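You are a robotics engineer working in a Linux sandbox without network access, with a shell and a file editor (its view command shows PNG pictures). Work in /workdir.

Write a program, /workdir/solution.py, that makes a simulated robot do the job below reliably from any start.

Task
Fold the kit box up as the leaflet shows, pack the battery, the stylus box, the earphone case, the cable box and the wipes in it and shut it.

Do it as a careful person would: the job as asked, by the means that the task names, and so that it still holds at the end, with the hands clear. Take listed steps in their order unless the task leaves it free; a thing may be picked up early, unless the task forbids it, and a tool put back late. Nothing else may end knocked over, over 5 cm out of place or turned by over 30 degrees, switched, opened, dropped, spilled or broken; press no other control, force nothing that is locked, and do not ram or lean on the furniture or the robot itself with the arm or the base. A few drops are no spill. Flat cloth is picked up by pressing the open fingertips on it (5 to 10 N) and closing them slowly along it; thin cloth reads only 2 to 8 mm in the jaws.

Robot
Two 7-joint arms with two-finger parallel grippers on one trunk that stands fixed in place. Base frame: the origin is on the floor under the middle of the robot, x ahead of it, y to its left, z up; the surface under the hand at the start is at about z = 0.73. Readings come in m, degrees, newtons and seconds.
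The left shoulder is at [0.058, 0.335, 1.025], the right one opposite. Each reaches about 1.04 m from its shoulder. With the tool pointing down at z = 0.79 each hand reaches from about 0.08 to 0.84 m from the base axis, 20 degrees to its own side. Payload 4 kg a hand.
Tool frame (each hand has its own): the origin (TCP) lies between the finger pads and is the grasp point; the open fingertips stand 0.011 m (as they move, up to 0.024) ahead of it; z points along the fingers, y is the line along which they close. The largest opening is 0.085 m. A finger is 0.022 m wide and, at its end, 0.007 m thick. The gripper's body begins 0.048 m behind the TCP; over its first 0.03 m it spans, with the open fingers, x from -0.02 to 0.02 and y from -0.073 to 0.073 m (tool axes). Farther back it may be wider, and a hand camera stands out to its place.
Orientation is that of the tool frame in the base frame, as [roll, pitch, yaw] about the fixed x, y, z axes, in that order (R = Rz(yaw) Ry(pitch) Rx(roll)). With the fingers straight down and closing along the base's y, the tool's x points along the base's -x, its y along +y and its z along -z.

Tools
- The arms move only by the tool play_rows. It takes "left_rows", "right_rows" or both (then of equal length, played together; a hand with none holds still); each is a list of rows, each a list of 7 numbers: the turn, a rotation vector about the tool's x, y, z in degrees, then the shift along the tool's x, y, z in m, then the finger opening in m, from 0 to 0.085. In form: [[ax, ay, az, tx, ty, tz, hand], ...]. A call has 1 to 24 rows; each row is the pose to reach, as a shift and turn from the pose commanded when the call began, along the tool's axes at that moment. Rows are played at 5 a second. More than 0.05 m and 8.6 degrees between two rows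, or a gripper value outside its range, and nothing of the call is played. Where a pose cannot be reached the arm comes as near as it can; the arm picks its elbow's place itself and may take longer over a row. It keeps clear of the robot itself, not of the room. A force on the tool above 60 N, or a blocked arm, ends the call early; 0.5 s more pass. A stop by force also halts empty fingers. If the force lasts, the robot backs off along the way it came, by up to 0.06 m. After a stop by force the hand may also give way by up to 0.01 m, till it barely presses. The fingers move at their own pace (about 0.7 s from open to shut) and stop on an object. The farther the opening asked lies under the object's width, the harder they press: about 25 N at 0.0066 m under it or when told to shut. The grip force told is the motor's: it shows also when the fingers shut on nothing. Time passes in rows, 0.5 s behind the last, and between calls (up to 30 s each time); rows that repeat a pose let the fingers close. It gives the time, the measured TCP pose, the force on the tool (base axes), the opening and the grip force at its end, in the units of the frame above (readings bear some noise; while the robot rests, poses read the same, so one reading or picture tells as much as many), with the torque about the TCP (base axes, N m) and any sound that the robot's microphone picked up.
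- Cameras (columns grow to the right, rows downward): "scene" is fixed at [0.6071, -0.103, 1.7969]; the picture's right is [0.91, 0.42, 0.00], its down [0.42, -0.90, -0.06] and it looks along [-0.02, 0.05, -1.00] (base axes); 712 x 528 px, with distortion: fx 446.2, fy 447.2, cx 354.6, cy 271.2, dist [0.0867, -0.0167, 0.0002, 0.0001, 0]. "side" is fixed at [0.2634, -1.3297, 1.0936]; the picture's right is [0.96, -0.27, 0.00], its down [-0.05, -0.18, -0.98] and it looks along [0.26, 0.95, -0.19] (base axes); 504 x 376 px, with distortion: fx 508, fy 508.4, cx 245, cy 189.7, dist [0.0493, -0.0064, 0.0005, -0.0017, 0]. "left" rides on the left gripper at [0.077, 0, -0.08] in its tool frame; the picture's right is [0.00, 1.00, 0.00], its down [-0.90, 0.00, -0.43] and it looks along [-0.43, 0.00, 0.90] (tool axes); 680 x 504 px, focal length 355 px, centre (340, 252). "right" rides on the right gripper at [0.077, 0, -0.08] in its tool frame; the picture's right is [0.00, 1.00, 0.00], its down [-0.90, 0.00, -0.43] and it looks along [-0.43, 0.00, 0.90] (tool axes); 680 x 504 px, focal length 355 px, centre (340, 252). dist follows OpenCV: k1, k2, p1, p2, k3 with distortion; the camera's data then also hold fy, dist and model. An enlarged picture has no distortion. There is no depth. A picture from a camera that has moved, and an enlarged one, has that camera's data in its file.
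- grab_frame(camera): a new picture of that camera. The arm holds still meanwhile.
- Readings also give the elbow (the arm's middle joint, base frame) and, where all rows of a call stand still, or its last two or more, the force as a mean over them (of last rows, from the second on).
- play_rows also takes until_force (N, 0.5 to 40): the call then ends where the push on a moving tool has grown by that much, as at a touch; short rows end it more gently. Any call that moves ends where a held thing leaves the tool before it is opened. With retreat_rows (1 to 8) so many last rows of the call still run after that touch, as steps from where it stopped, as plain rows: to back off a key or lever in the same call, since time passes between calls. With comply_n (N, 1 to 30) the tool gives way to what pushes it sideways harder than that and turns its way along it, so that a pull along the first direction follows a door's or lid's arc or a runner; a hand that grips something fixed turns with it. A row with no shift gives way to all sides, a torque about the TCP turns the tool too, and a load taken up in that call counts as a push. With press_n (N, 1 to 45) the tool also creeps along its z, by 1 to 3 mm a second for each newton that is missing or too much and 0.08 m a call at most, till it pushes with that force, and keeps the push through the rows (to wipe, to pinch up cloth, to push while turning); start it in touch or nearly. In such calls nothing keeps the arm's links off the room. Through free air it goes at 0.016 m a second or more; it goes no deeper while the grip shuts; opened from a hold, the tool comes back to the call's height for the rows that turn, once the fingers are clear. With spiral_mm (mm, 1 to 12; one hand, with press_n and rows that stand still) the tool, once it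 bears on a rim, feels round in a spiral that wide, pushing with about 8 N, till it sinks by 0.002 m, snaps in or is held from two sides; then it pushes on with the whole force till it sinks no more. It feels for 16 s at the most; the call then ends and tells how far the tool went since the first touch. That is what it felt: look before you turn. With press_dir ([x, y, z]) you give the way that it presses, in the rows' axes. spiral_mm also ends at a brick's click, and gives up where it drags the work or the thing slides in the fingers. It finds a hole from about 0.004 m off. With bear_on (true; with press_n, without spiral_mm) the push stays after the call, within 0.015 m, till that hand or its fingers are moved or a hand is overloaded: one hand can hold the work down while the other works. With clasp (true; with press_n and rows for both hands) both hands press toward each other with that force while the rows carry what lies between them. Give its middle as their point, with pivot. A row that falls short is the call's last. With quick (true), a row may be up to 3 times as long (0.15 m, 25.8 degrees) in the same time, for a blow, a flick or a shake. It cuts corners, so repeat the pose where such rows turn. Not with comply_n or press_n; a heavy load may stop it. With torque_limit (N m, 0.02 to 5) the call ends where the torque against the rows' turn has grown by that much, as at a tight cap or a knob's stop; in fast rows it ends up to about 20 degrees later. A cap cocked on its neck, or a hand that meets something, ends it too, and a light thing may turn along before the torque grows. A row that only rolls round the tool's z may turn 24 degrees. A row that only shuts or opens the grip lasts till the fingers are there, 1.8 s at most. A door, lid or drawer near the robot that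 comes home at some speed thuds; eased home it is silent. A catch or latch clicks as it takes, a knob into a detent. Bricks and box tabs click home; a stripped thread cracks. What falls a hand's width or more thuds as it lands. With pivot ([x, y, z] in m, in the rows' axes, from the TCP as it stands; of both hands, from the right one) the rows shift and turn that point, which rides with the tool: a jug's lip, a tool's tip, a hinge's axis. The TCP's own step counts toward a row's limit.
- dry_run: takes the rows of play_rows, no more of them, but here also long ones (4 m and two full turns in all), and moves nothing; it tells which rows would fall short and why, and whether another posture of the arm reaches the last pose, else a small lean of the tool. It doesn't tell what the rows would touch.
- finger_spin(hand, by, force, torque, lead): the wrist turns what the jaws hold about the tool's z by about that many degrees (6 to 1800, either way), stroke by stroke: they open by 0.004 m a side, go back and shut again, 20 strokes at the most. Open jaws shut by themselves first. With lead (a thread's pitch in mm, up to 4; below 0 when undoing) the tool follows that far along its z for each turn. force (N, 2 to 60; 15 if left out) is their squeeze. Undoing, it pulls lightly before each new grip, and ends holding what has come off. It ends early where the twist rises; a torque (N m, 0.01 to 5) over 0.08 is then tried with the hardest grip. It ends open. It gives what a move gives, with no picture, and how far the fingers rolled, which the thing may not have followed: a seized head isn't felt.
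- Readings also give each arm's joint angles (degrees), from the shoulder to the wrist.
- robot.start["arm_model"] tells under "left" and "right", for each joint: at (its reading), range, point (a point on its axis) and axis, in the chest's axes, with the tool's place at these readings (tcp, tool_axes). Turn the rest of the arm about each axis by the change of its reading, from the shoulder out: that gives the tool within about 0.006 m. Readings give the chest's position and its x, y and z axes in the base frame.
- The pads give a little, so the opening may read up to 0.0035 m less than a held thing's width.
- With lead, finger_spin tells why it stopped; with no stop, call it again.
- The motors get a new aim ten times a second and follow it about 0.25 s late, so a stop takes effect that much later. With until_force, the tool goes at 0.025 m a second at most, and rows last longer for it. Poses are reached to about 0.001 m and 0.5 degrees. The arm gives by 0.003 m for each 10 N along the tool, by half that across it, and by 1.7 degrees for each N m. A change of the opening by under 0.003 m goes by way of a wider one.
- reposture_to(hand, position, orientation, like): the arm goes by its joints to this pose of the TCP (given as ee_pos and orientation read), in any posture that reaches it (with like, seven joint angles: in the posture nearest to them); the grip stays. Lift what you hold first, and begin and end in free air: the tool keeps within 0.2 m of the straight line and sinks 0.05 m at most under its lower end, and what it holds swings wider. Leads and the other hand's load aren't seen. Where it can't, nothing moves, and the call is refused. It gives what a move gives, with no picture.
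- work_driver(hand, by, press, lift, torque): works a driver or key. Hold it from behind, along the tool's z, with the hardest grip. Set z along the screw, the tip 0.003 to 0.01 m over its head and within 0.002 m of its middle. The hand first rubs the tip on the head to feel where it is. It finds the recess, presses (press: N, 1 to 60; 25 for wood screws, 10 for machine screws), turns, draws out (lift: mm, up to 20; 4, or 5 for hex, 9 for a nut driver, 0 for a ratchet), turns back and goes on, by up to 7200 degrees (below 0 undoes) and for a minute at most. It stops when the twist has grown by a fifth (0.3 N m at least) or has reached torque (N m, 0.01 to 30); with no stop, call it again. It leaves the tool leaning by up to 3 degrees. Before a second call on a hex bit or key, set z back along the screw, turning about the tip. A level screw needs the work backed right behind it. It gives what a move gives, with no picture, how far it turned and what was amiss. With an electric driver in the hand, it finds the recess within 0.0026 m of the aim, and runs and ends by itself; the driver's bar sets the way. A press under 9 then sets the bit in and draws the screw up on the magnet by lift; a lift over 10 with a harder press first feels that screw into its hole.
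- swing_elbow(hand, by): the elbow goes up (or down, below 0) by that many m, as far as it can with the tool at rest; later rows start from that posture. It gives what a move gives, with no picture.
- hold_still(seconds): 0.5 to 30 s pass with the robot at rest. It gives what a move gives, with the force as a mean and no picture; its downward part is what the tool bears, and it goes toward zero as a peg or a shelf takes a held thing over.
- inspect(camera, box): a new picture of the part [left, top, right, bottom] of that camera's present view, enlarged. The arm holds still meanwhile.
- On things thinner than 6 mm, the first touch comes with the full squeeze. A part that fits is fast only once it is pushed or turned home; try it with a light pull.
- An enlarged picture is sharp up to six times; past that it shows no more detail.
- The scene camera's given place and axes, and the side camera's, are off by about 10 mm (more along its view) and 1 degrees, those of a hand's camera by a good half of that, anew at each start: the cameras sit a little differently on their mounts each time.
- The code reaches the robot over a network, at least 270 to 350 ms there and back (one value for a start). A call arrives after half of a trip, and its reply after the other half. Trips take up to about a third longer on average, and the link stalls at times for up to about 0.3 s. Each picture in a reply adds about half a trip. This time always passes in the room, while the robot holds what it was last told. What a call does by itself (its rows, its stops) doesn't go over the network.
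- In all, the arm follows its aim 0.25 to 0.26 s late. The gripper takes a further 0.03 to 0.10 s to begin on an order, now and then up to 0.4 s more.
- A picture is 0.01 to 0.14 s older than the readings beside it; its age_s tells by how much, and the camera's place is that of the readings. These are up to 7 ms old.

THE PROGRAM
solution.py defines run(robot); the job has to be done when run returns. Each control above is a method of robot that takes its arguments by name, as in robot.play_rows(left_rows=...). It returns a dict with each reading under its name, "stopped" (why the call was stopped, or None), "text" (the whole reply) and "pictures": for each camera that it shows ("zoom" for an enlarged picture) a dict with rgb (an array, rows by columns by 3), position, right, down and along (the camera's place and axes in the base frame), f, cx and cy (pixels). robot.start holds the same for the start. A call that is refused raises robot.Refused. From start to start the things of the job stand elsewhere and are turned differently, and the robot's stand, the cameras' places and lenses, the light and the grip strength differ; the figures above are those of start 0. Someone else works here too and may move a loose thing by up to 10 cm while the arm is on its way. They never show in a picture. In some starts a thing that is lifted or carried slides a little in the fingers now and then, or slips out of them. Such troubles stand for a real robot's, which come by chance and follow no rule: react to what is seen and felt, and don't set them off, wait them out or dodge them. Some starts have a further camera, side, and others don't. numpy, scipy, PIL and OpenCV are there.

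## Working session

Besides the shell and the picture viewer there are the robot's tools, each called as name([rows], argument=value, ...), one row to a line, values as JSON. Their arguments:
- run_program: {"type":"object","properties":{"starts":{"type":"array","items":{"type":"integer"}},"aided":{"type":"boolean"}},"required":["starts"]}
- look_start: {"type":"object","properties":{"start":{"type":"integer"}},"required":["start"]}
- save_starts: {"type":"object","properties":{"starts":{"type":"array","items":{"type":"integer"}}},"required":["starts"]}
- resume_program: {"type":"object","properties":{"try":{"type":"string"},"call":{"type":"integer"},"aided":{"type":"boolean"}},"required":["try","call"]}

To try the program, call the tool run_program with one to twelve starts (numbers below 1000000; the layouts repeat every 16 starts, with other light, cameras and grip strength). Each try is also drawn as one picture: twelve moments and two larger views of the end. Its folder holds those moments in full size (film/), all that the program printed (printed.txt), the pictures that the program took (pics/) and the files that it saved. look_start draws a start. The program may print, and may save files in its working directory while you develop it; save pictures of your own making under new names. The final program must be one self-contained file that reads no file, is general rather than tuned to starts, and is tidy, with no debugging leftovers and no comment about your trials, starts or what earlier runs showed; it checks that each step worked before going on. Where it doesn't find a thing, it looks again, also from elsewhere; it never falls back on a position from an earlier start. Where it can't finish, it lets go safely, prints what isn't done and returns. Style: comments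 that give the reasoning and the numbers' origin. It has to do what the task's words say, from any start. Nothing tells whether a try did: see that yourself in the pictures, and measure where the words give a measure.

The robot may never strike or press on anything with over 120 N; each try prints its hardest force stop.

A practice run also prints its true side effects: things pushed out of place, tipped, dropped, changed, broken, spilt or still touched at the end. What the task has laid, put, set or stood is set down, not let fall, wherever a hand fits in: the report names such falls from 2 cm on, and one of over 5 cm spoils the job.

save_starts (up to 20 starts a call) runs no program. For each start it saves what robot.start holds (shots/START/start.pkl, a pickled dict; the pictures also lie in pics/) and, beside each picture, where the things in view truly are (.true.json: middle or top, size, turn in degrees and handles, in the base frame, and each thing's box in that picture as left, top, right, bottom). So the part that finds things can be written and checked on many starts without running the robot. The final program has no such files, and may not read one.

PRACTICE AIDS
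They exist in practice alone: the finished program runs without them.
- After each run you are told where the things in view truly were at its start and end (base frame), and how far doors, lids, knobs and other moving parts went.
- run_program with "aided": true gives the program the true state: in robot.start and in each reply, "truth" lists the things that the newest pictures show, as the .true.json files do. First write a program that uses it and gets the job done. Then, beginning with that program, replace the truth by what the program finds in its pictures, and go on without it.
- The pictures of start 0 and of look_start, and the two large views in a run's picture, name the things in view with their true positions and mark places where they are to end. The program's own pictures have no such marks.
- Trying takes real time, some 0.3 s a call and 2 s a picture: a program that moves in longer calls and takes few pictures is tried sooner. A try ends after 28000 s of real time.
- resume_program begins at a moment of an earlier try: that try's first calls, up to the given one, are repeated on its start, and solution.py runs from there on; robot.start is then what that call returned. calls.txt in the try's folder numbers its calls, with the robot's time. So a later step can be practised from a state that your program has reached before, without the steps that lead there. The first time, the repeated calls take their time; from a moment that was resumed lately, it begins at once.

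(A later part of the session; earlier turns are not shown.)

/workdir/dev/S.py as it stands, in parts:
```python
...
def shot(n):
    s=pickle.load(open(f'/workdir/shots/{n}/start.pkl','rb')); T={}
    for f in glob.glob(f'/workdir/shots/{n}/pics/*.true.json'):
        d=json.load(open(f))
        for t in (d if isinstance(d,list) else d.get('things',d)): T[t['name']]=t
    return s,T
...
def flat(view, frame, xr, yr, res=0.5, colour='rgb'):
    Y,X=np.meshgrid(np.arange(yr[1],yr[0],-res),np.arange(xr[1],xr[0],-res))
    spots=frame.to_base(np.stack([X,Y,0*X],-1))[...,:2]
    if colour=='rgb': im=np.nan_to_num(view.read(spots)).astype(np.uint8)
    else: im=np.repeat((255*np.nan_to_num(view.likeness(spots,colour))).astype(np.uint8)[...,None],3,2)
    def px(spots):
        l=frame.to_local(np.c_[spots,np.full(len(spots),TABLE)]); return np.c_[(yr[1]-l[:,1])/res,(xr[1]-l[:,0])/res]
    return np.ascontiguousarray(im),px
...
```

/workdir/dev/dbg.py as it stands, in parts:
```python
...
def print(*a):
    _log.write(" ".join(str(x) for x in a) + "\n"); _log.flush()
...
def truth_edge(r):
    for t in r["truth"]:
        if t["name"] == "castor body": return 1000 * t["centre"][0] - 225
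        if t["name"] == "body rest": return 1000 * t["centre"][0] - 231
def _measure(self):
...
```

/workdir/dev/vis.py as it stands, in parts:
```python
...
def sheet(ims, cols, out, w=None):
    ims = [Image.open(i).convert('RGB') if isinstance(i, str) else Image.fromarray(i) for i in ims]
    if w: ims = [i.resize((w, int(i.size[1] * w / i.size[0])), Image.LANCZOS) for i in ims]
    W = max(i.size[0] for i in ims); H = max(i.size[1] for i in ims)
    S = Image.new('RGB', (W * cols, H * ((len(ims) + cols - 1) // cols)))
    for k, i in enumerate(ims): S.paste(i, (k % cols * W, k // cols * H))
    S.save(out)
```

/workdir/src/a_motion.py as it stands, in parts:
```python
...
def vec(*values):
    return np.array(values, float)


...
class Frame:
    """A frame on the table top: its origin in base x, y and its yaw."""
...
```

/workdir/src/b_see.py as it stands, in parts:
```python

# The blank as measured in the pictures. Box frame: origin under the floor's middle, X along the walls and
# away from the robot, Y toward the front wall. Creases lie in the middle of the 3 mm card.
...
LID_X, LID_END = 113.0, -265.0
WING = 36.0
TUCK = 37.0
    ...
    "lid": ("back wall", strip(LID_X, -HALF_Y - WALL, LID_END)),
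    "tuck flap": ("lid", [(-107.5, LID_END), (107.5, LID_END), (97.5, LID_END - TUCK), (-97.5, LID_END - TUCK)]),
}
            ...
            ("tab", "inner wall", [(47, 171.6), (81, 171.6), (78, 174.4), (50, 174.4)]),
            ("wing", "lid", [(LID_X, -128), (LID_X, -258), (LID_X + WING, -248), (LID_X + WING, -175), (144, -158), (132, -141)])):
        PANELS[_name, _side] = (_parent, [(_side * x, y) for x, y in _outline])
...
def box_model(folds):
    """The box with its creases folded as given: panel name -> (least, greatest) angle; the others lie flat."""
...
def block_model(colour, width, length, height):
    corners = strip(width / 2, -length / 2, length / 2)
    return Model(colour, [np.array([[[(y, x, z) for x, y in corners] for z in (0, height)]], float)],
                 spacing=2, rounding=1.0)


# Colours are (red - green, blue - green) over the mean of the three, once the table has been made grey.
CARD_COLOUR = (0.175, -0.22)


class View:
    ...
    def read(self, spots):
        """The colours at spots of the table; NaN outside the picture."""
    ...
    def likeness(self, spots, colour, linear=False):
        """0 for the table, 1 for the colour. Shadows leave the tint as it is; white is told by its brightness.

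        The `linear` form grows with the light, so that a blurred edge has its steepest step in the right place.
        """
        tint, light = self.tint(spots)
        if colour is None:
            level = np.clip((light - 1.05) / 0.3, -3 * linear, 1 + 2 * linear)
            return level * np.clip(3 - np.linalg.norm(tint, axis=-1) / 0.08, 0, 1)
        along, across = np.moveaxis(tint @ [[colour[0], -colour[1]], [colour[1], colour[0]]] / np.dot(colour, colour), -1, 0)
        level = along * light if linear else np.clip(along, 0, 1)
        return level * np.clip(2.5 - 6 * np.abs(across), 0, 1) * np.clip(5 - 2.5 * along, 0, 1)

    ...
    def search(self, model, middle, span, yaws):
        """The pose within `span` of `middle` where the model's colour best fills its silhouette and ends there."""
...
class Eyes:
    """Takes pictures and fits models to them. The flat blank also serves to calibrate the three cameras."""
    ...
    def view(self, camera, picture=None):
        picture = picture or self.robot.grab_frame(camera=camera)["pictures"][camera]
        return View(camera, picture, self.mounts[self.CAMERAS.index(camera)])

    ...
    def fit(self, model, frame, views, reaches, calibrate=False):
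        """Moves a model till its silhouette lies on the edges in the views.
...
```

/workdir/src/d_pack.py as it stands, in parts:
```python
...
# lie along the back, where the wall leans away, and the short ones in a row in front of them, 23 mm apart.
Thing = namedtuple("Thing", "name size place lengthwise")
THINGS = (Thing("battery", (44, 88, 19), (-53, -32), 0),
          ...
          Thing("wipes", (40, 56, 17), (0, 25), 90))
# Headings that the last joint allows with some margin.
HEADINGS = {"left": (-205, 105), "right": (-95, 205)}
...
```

```bash
cd /workdir && python3 - <<'EOF'
p='src/b_see.py'; s=open(p).read()
s=s.replace("(LID_X, -258), (LID_X + WING, -248)","(LID_X, -257.5), (LID_X + WING, -247)").replace("(97.5, LID_END - TUCK), (-97.5,","(96.5, LID_END - TUCK), (-96.5,")
s+='''
    def find(self, model, view, middle, span):
        """Finds a block that lies within `span` of `middle`. Returns its pose, or None."""
        score, frame = view.search(model, middle, span, range(0, 180, 12))
        if score > 0.3:
            score, frame = view.search(model, frame.origin[:2], vec(16, 16), frame.yaw + np.arange(-9, 10, 3))
            frame, support = self.fit(model, frame, [view], (5, 3))
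            self.last = (score, support)
            if score > 0.5 and support > 10:
                return frame
        return None

    @staticmethod
    def table_edge(view, box):
        """The table's front edge lies across the robot: it is where, coming toward the robot, the table's grey ends."""
        x, y = box.origin[0] + np.arange(-330, -60, 2.0), box.origin[1] + np.arange(-330, 450, 4.0)
        tint, light = view.tint(np.stack(np.meshgrid(x, y, indexing="ij"), axis=-1))
        grey = (np.linalg.norm(tint, axis=-1) < 0.045) & (np.abs(light - 1) < 0.3)
        known = np.isfinite(light)
        drops = [((grey[k + 3:k + 9].mean(axis=0) - grey[k - 8:k - 2].mean(axis=0)) * known[k - 8] * known[k + 8]).sum()
                 for k in range(8, len(x) - 8)]
        return float(np.median(x[8:-8][drops >= 0.93 * np.max(drops)]))
'''
open(p,'w').write(s)
p='src/d_pack.py'; s=open(p).read()
old=s[s.index("Thing = namedtuple"):s.index("# Headings that")]
new='''Thing = namedtuple("Thing", "name colour size place lengthwise")
THINGS = (Thing("battery", (-0.29, 0.41), (44, 88, 19), (-53, -32), 0),
          Thing("stylus box", (0.9, -0.05), (24, 105, 17), (50, -40), 0),
          Thing("earphone case", WHITE, (42, 52, 19), (-64, 26), 90),
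          Thing("cable box", (0.3, -0.76), (38, 66, 18), (64, 17), 90),
          Thing("wipes", (-0.57, 0.0), (40, 56, 17), (0, 25), 90))
'''
open(p,'w').write(s.replace(old,new))
p='src/b_see.py'; s=open(p).read()
s=s.replace("CARD_COLOUR = (0.175, -0.22)\n","CARD_COLOUR = (0.175, -0.22)\nWHITE = (0.0, 0.0)\n").replace("if colour is None:","if colour == WHITE:")
open(p,'w').write(s)
EOF
cat > dev/t3.py <<'EOF'
from S import *
m=box_model({})
for n in range(16):
    s,T=shot(n); e=Eyes(None); t0=time.time()
    vs=[e.view(c,s['pictures'][c]) for c in e.CAMERAS]
    sc,f=vs[0].search(m,vec(500,-120),vec(250,300),range(-45,46,3))
    f,sup=e.fit(m,f,vs[:1],(12,5)); f,sup=e.fit(m,f,vs,(30,12,5,3),True)
    b=T['kit box']; d=f.origin[:2]-1000*np.array(b['centre'][:2])
    edge=1000*T['castor body']['centre'][0]-225 if 'castor body' in T else 1000*T['body rest']['centre'][0]-231
    out='%2d %s edge %.0f |'%(n,d,e.table_edge(vs[0],f)-edge-d[0])
    for th in THINGS:
        mod=block_model(th.colour,*th.size); t=T[th.name]; tr=1000*np.array(t['centre'][:2])+d
        for v,mid,span in ((vs[0],vec(edge+190,f.origin[1]+150),vec(200,450)),(vs[1],tr+(20,-20),vec(110,110))):
            e.last=(0,0); g=e.find(mod,v,mid,span)
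            out+=' %s%.2f/%.0f'%(th.name[0],*e.last)+(':-' if g is None else ':%.0f,%.0f'%(np.linalg.norm(g.origin[:2]-tr),(g.yaw-t['yaw'])%180-90))
        out+=' |'
    print(out,'%.0fs'%(time.time()-t0))
EOF
cd dev && python3 t3.py
```

```text
 0 [-2.  -2.9] edge -15 | b0.63/37:0,-0 b0.78/80:4,-1 | s0.63/17:0,0 s0.79/43:4,0 | e0.88/82:1,1 e0.70/73:2,1 | c0.75/63:1,-0 c0.93/70:3,-0 | w0.65/14:1,-1 w0.78/75:5,-1 | 3s
 1 [4.9 3.8] edge -15 | b0.75/63:2,-1 b0.76/78:2,-1 | s0.74/36:3,-0 s0.74/35:1,0 | e0.86/39:2,0 e0.66/71:1,1 | c0.85/65:3,-0 c0.92/67:1,-0 | w0.72/100:3,-1 w0.80/40:1,-0 | 3s
 2 [ 1.7 -2. ] edge -12 | b0.66/36:2,-0 b0.00/0:- | s0.68/16:2,-1 s0.00/0:- | e0.81/62:2,-0 e0.76/52:3,0 | c0.79/64:2,-0 c0.85/72:3,-0 | w0.70/68:2,-0 w0.78/38:4,-1 | 3s
 3 [-2.4 -1.3] edge -13 | b0.77/66:3,1 b0.79/47:3,0 | s0.74/53:2,0 s0.00/0:- | e0.83/74:2,2 e0.00/0:- | c0.85/65:3,1 c0.86/99:3,1 | w0.76/68:2,0 w0.78/37:3,0 | 2s
 4 [-1.4 -1.3] edge -15 | b0.77/108:1,0 b0.35/0:- | s0.73/36:1,0 s0.00/0:- | e0.82/40:1,0 e0.78/62:1,0 | c0.85/65:1,0 c0.88/66:0,0 | w0.75/68:1,0 w0.73/54:2,-0 | 3s
 5 [ 0.8 -2.8] edge -16 | b0.76/55:3,-1 b0.76/33:4,-0 | s0.74/35:3,0 s0.00/0:- | e0.71/72:4,-1 e0.67/48:2,0 | c0.86/65:3,-1 c0.88/35:2,0 | w0.00/0:- w0.70/59:2,-0 | 3s
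 6 [ 2.1 -2. ] edge -12 | b0.58/40:2,0 b0.61/-0:- | s0.68/35:2,-0 s0.58/0:- | e0.82/55:1,0 e0.67/39:5,0 | c0.82/93:2,0 c0.86/72:2,0 | w0.71/68:1,0 w0.80/38:1,-0 | 3s
 7 [4.4 6.3] edge -15 | b0.80/46:2,1 b0.00/0:- | s0.79/36:2,1 s0.00/0:- | e0.83/62:2,1 e0.70/39:9,-1 | c0.89/65:2,1 c0.82/67:11,0 | w0.78/101:2,1 w0.77/38:11,0 | 2s
 8 [ 4.2 -1.9] edge -136 | b0.78/57:1,0 b0.64/0:- | s0.61/23:2,-0 s0.77/39:3,-0 | e0.74/69:1,-0 e0.73/66:2,-1 | c0.88/65:2,-0 c0.89/36:3,0 | w0.75/101:2,-0 w0.78/37:2,-1 | 2s
 9 [0.4 3.5] edge -13 | b0.72/72:2,1 b0.76/73:2,1 | s0.70/36:2,-0 s0.75/37:1,-0 | e0.85/65:1,1 e0.76/63:1,0 | c0.80/97:1,1 c0.89/65:1,0 | w0.72/69:1,0 w0.76/55:1,1 | 2s
10 [ 0.1 -5.4] edge -7 | b0.59/38:1,-0 b0.44/0:- | s0.70/21:1,-0 s0.40/-0:- | e0.81/57:1,1 e0.70/69:3,0 | c0.85/97:1,0 c0.89/23:3,-1 | w0.67/63:0,0 w0.77/37:2,-0 | 2s
11 [-0.5 -3.1] edge -16 | b0.78/75:1,-0 b0.00/0:- | s0.80/37:1,0 s0.00/0:- | e0.80/56:1,1 e0.62/37:4,-10 | c0.87/65:1,-0 c0.90/66:2,-0 | w0.77/69:1,-0 w0.73/55:0,0 | 2s
12 [1.8 4.1] edge -12 | b0.73/110:1,0 b0.73/78:2,0 | s0.73/33:1,0 s0.76/25:1,0 | e0.69/27:1,0 e0.60/7:- | c0.85/65:1,-0 c0.90/66:1,-0 | w0.73/98:1,-0 w0.77/65:1,-0 | 2s
13 [ 0.4 -2.3] edge -20 | b0.80/70:2,1 b0.61/-0:- | s0.79/37:3,1 s0.80/12:3,1 | e0.82/70:2,1 e0.74/69:4,1 | c0.88/65:3,1 c0.92/66:5,1 | w0.77/73:2,1 w0.68/30:4,1 | 2s
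14 [ 2.1 -4.9] edge -18 | b0.74/113:1,-0 b0.76/95:1,-0 | s0.72/55:2,0 s0.75/39:2,0 | e0.60/72:2,0 e0.83/65:2,2 | c0.85/64:2,0 c0.91/54:3,-1 | w0.72/67:3,0 w0.71/47:4,-2 | 3s
15 [-1.7 -2.5] edge -11 | b0.62/70:1,-0 b0.79/52:3,-0 | s0.67/30:2,1 s0.68/26:3,0 | e0.79/64:1,1 e0.79/69:2,1 | c0.83/61:2,0 c0.92/100:3,0 | w0.67/69:1,0 w0.79/55:1,0 | 3s
```

```bash
cd /workdir && cat > dev/t4.py <<'EOF'
from S import *
m=box_model({}); ims=[]
for n in (0,3,8,10,12,14,7):
    s,T=shot(n); e=Eyes(None)
    vs=[e.view(c,s['pictures'][c]) for c in e.CAMERAS]
    sc,f=vs[0].search(m,vec(500,-120),vec(250,300),range(-45,46,3))
    f,sup=e.fit(m,f,vs[:1],(12,5)); f,sup=e.fit(m,f,vs,(30,12,5,3),True)
    b=T['kit box']; d=f.origin[:2]-1000*np.array(b['centre'][:2])
    edge=1000*T['castor body']['centre'][0]-225+d[0]
    row=[]
    for v in vs[:1]+vs[2:]*(n in (12,14)):
        im,px=flat(v,Frame(edge,f.origin[1],0),(-50,30),(-350,450),0.7)
        im[int(30/.7),::6]=(255,0,0); ims.append(im)
        t,l=v.tint(np.stack(np.meshgrid(edge+vec(40,10,-8,-30,-60),f.origin[1]+np.arange(-330,450,4.),indexing='ij'),-1))
        print(n,v.grey,np.round(100*np.nanmedian(t,1)).astype(int).tolist(),np.round(100*np.nanmedian(l,1)))
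vis.sheet(ims,1,'/workdir/tmp.png')
EOF
cd dev && python3 t4.py
```

```text
0 [140.3 136.7 132.7] [[0, 1], [0, 0], [0, 0], [3, -3], [2, -3]] [104. 104. 102.  92.  97.]
3 [134.  133.8 129.4] [[0, 0], [0, 1], [0, 1], [4, -3], [3, 0]] [101. 105. 103. 117.  43.]
8 [144.5 132.3 126.2] [[16, -21], [14, -17], [0, 0], [4, -3], [4, -2]] [ 91.  93.  96. 103. 103.]
10 [132.1 125.7 117.8] [[0, 1], [0, 1], [1, 0], [2, -2], [3, -3]] [103. 101. 103. 124. 136.]
12 [153.9 151.6 147. ] [[0, 1], [0, 1], [0, 1], [5, -4], [4, -4]] [ 95. 105. 106. 111. 110.]
12 [161.9 154.3 144.7] [[0, 0], [-1, 1], [0, 1], [5, -4], [5, -4]] [ 99. 106. 106. 114. 109.]
14 [122.6 119.8 117.8] [[1, 1], [-1, 1], [-1, 0], [3, -4], [3, -4]] [ 87.  95. 103. 112. 109.]
14 [117.4 116.3 118.4] [[15, -17], [10, -12], [-1, 1], [5, -4], [-9223372036854775808, -9223372036854775808]] [ 97. 104. 116. 116.  nan]
7 [140.6 141.9 142.5] [[8, -10], [0, 0], [0, 1], [5, -3], [5, -3]] [ 97.  99. 104. 115. 119.]/workdir/dev/t4.py:15: RuntimeWarning: All-NaN slice encountered
  print(n,v.grey,np.round(100*np.nanmedian(t,1)).astype(int).tolist(),np.round(100*np.nanmedian(l,1)))
/workdir/dev/t4.py:15: RuntimeWarning: invalid value encountered in cast
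  print(n,v.grey,np.round(100*np.nanmedian(t,1)).astype(int).tolist(),np.round(100*np.nanmedian(l,1)))
```

View /workdir/tmp.png

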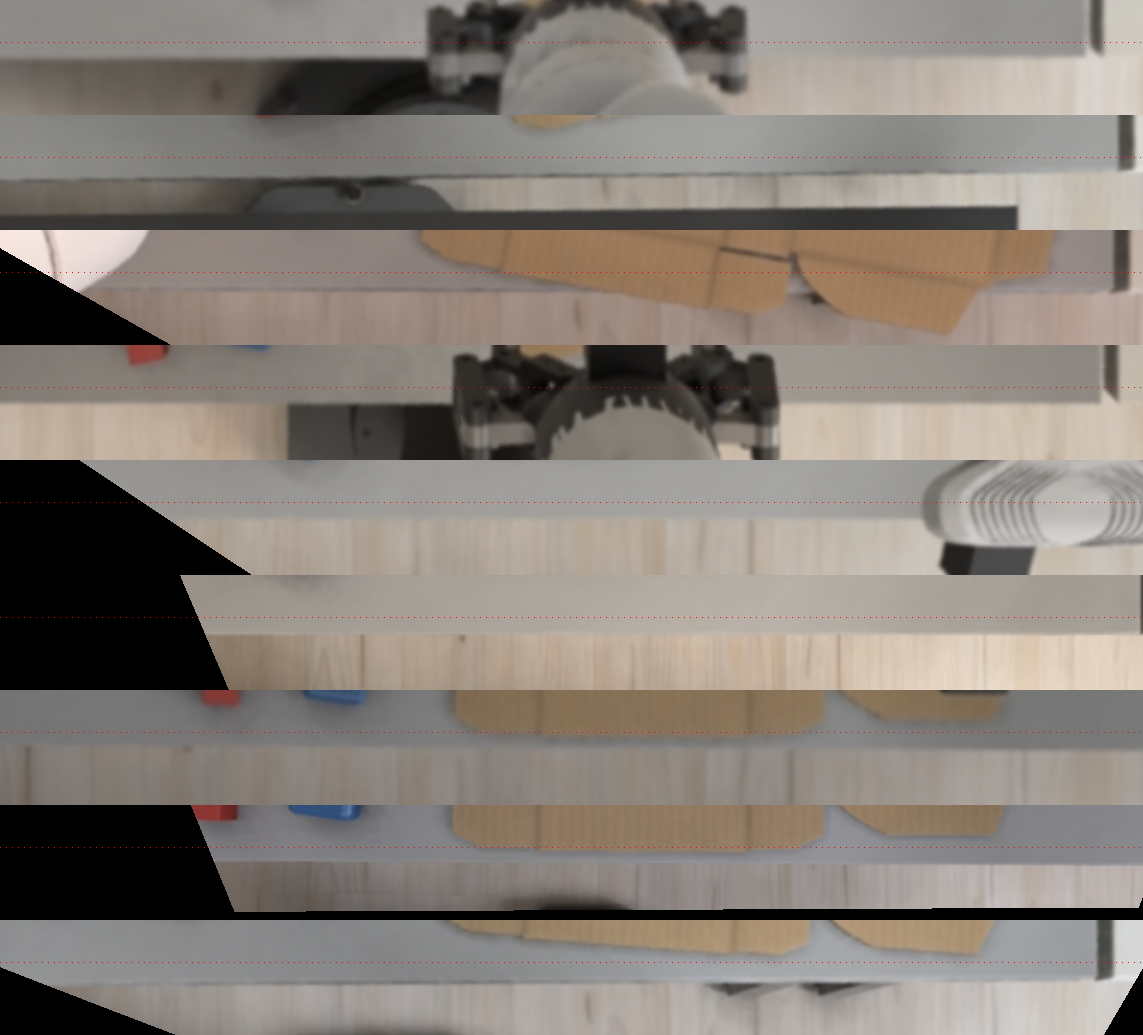

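```bash
cd /workdir && ls && ls src dev && wc -l src/*.py dev/*.py
```

```text
dev
pics
runs
shots
solution.py
src
start0
tmp.png
dev:
S.py
dbg.py
e1.py
e10.py
e11.py
e12.py
e13.py
e2.py
e3.py
e4.py
e5.py
e6.py
e7.py
e8.py
e9.py
fitc.py
kin.py
last
layouts.py
lib.py
mk
prim.py
t1.py
t2.py
t3.py
t4.py
vis.py

src:
a_motion.py
b_see.py
c_fold.py
d_pack.py
  204 src/a_motion.py
  280 src/b_see.py
  374 src/c_fold.py
   36 src/d_pack.py
   30 dev/S.py
   64 dev/dbg.py
   22 dev/e1.py
   55 dev/e10.py
   11 dev/e11.py
    7 dev/e12.py
   11 dev/e13.py
   22 dev/e2.py
   31 dev/e3.py
   21 dev/e4.py
   23 dev/e5.py
    4 dev/e6.py
   19 dev/e7.py
    5 dev/e8.py
   39 dev/e9.py
   22 dev/fitc.py
   15 dev/kin.py
   19 dev/layouts.py
  135 dev/lib.py
   99 dev/prim.py
   11 dev/t1.py
   25 dev/t2.py
   17 dev/t3.py
   16 dev/t4.py
   27 dev/vis.py
 1644 total
```

```bash
cd /workdir && cat src/a_motion.py
```

```text
import itertools
import math
from collections import namedtuple

import cv2
import numpy as np
from scipy.ndimage import map_coordinates
from scipy.spatial import ConvexHull
from scipy.spatial.transform import Rotation

# Lengths are in mm, angles in degrees and forces in N; metres appear only in calls to the robot.
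TABLE = 730.0
UP = np.array([0.0, 0.0, 1.0])
SHOULDER = {"left": np.array([58.0, 335.0, 1025.0]), "right": np.array([58.0, -335.0, 1025.0])}


class Trouble(Exception):
    """A step did not work and cannot be mended."""


def vec(*values):
    return np.array(values, float)


def sin(angle):
    return math.sin(math.radians(angle))


def cos(angle):
    return math.cos(math.radians(angle))


def turn(axis, angle):
    return Rotation.from_rotvec(np.asarray(axis, float) * angle, degrees=True).as_matrix()


def pointing(heading, lean=0.0, toward=0.0):
    """Fingers down, camera side toward `heading`; the wrist then leans to the azimuth `toward`."""
    return turn([-sin(toward), cos(toward), 0], lean) @ turn(UP, heading) @ np.diag([1.0, -1.0, -1.0])


def finger_reach(opening):
    """How far the fingertips stand ahead of the TCP: 57 mm links swing them from 24 (shut) to 11 (open)."""
    return math.sqrt(57.0 ** 2 - (opening / 2 - 6.5) ** 2) - 32.7


def lowest_corner(attitude, opening):
    """How far below the middle of the fingertips their lowest corner lies (pads 22 mm wide, 6 thick)."""
    return 11 * abs(attitude[2, 0]) + (6 + opening / 2) * abs(attitude[2, 1])


def lean_for_reach(hand, tip, attitude):
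    """Leans the tool about its tip just enough to keep the wrist 262 to 708 mm from the shoulder.

    The arm's own limits, from its model, are 243 and 735 mm; the wrist lies 333 mm behind the tip.
    A lean about the line along which the jaws close leaves the pads upright, so that one is preferred.
    """
    for _ in range(100):
        out = tip - 333 * attitude[:, 2] - SHOULDER[hand]
        span = np.linalg.norm(out)
        if 262 <= span <= 708:
            break
        axis = vec(-out[1], out[0], 0)
        axis = axis + 15 * attitude[:, 1] * (axis @ attitude[:, 1])
        attitude = turn(axis / np.linalg.norm(axis), 0.5 if span < 262 else -0.5) @ attitude
    return attitude


class Frame:
    """A frame on the table top: its origin in base x, y and its yaw."""

    def __init__(self, x=0.0, y=0.0, yaw=0.0):
        self.origin = vec(x, y, TABLE)
        self.yaw = yaw

    @property
    def axes(self):
        return turn(UP, self.yaw)

    def to_base(self, point):
        return self.origin + np.asarray(point, float) @ self.axes.T

    def to_local(self, point):
        return (np.asarray(point, float) - self.origin) @ self.axes


# A waypoint: where the fingertips are to be, the tool's attitude, the opening, and the force that is
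# expected on the fingertips there. What is None stays as it was; STAY repeats the pose for one row.
To = namedtuple("To", "tip attitude opening load", defaults=(None, None, None, (0, 0, 0)))
STAY = To()


class Arms:
    """Moves the fingertips along waypoints that are given in a table frame."""

    def __init__(self, robot):
        self.robot = robot
        self.now = robot.start
        self.aim, self.wanted, self.opening = {}, {}, {}
        for hand in SHOULDER:
            self.take_aim(hand)
            self.wanted[hand] = self.aim[hand][1]
            self.opening[hand] = min(85.0, max(0.0, self.width(hand)))

    def pose(self, hand):
        attitude = Rotation.from_euler("xyz", self.now[hand + "_orientation"], degrees=True)
        return 1000 * np.array(self.now[hand + "_ee_pos"]), attitude.as_matrix()

    def width(self, hand):
        return 1000 * self.now[hand + "_gripper_width"]

    def force(self, hand):
        return np.array(self.now[hand + "_ft_force"], float)

    def tip(self, hand):
        position, attitude = self.pose(hand)
        opening = self.width(hand)
        return position + attitude[:, 2] * finger_reach(opening) - UP * lowest_corner(attitude, opening)

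    def take_aim(self, hand):
        self.aim[hand] = self.pose(hand)

    @staticmethod
    def give(hand, point):
        """The arm's measured compliance (mm/N). It grows with the reach, and a lift also swings the tip outward."""
        out = (point - SHOULDER[hand]) / 1000
        reach = math.hypot(out[0], out[1])
        swing, lift = max(0.28, 0.42 * reach), max(0.7, 0.3 + 1.18 * reach ** 2)
        axes = turn(UP, math.degrees(math.atan2(out[1], out[0])))
        return axes @ np.array([[0.7, 0, swing], [0, 0.78, 0], [swing, 0, lift]]) @ axes.T

    def _goals(self, hand, way, frame, from_touch):
        position, attitude = self.aim[hand]
        opening, bias = self.opening[hand], 0.0

        def aim_for(tip, load):
            middle = tip + UP * lowest_corner(attitude, opening)
            return middle - attitude[:, 2] * finger_reach(opening) - self.give(hand, tip) @ load

        if from_touch:
            bias = position - aim_for(self.tip(hand), self.force(hand))
        goals = [(position, attitude, opening)]
        for point in way:
            if point.attitude is not None:
                self.wanted[hand] = frame.axes @ point.attitude
            if point.opening is not None:
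                opening = point.opening
            if point.tip is not None:
                tip = frame.to_base(point.tip)
                attitude = lean_for_reach(hand, tip, self.wanted[hand])
                position = aim_for(tip, frame.axes @ np.asarray(point.load, float)) + bias
            goals.append((position, attitude, opening))
        return goals

    def move(self, frame, ways, step=45.0, touching=(), **options):
        """Plays the hands' waypoints side by side in rows of at most `step` mm and 8 degrees.

        The arm is soft, so it is aimed past each point by what the point's load will bend it.
        For the hands in `touching`, the compliance model's present error is taken out of the whole way.
        Returns False if a force ended the move early.
        """
        count = max(len(way) for way in ways.values())
        goals = {hand: self._goals(hand, list(way) + [STAY] * (count - len(way)), frame, hand in touching)
                 for hand, way in ways.items()}
        poses = {hand: [] for hand in ways}
        for leg in range(count):
            legs = {hand: (*goals[hand][leg][:2], *goals[hand][leg + 1]) for hand in ways}
            swings = {hand: Rotation.from_matrix(a1 @ a0.T).as_rotvec(degrees=True)
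                      for hand, (_, a0, _, a1, _) in legs.items()}
            rows = max(max(np.linalg.norm(p1 - p0) / step, np.linalg.norm(swings[hand]) / 8.0)
                       for hand, (p0, _, p1, _, _) in legs.items())
            rows = max(1, math.ceil(rows - 1e-6))
            for hand, (p0, a0, p1, _, opening) in legs.items():
                poses[hand] += [(p0 + (p1 - p0) * k / rows, turn(swings[hand], k / rows) @ a0, opening)
                                for k in range(1, rows + 1)]
        for first in range(0, len(next(iter(poses.values()))), 24):
            if not self._play({hand: rows[first:first + 24] for hand, rows in poses.items()}, options):
                return False
        return True

    def _play(self, poses, options):
        rows = {}
        for hand, way in poses.items():
            p0, a0 = self.aim[hand]
            rows[hand + "_rows"] = [[*Rotation.from_matrix(a0.T @ a).as_rotvec(degrees=True).tolist(),
                                     *(a0.T @ (p - p0) / 1000).tolist(), opening / 1000] for p, a, opening in way]
        self.now = self.robot.play_rows(**rows, **options)
        short = [key + str(self.now[key]) for key in self.now if "out of reach" in key]
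        for hand, way in poses.items():
            self.aim[hand], self.opening[hand] = way[-1][:2], way[-1][2]
        if short or self.now["stopped"]:
            for hand in SHOULDER:
                self.take_aim(hand)
        if short:
            raise Trouble(short[0])
        return not self.now["stopped"]

    def home(self):
        """Elbows up and outward, the last joints near the middle of their range at heading 0."""
        for hand, position in (("left", [0.40, 0.25, 1.02]), ("right", [0.40, -0.25, 1.02])):
            self.now = self.robot.reposture_to(hand=hand, position=position, orientation=[180, 0, 0],
                                               like=[-20, 23, -54, 98, 19, 70, -38])
            self.take_aim(hand)
            self.wanted[hand] = pointing(0)
```

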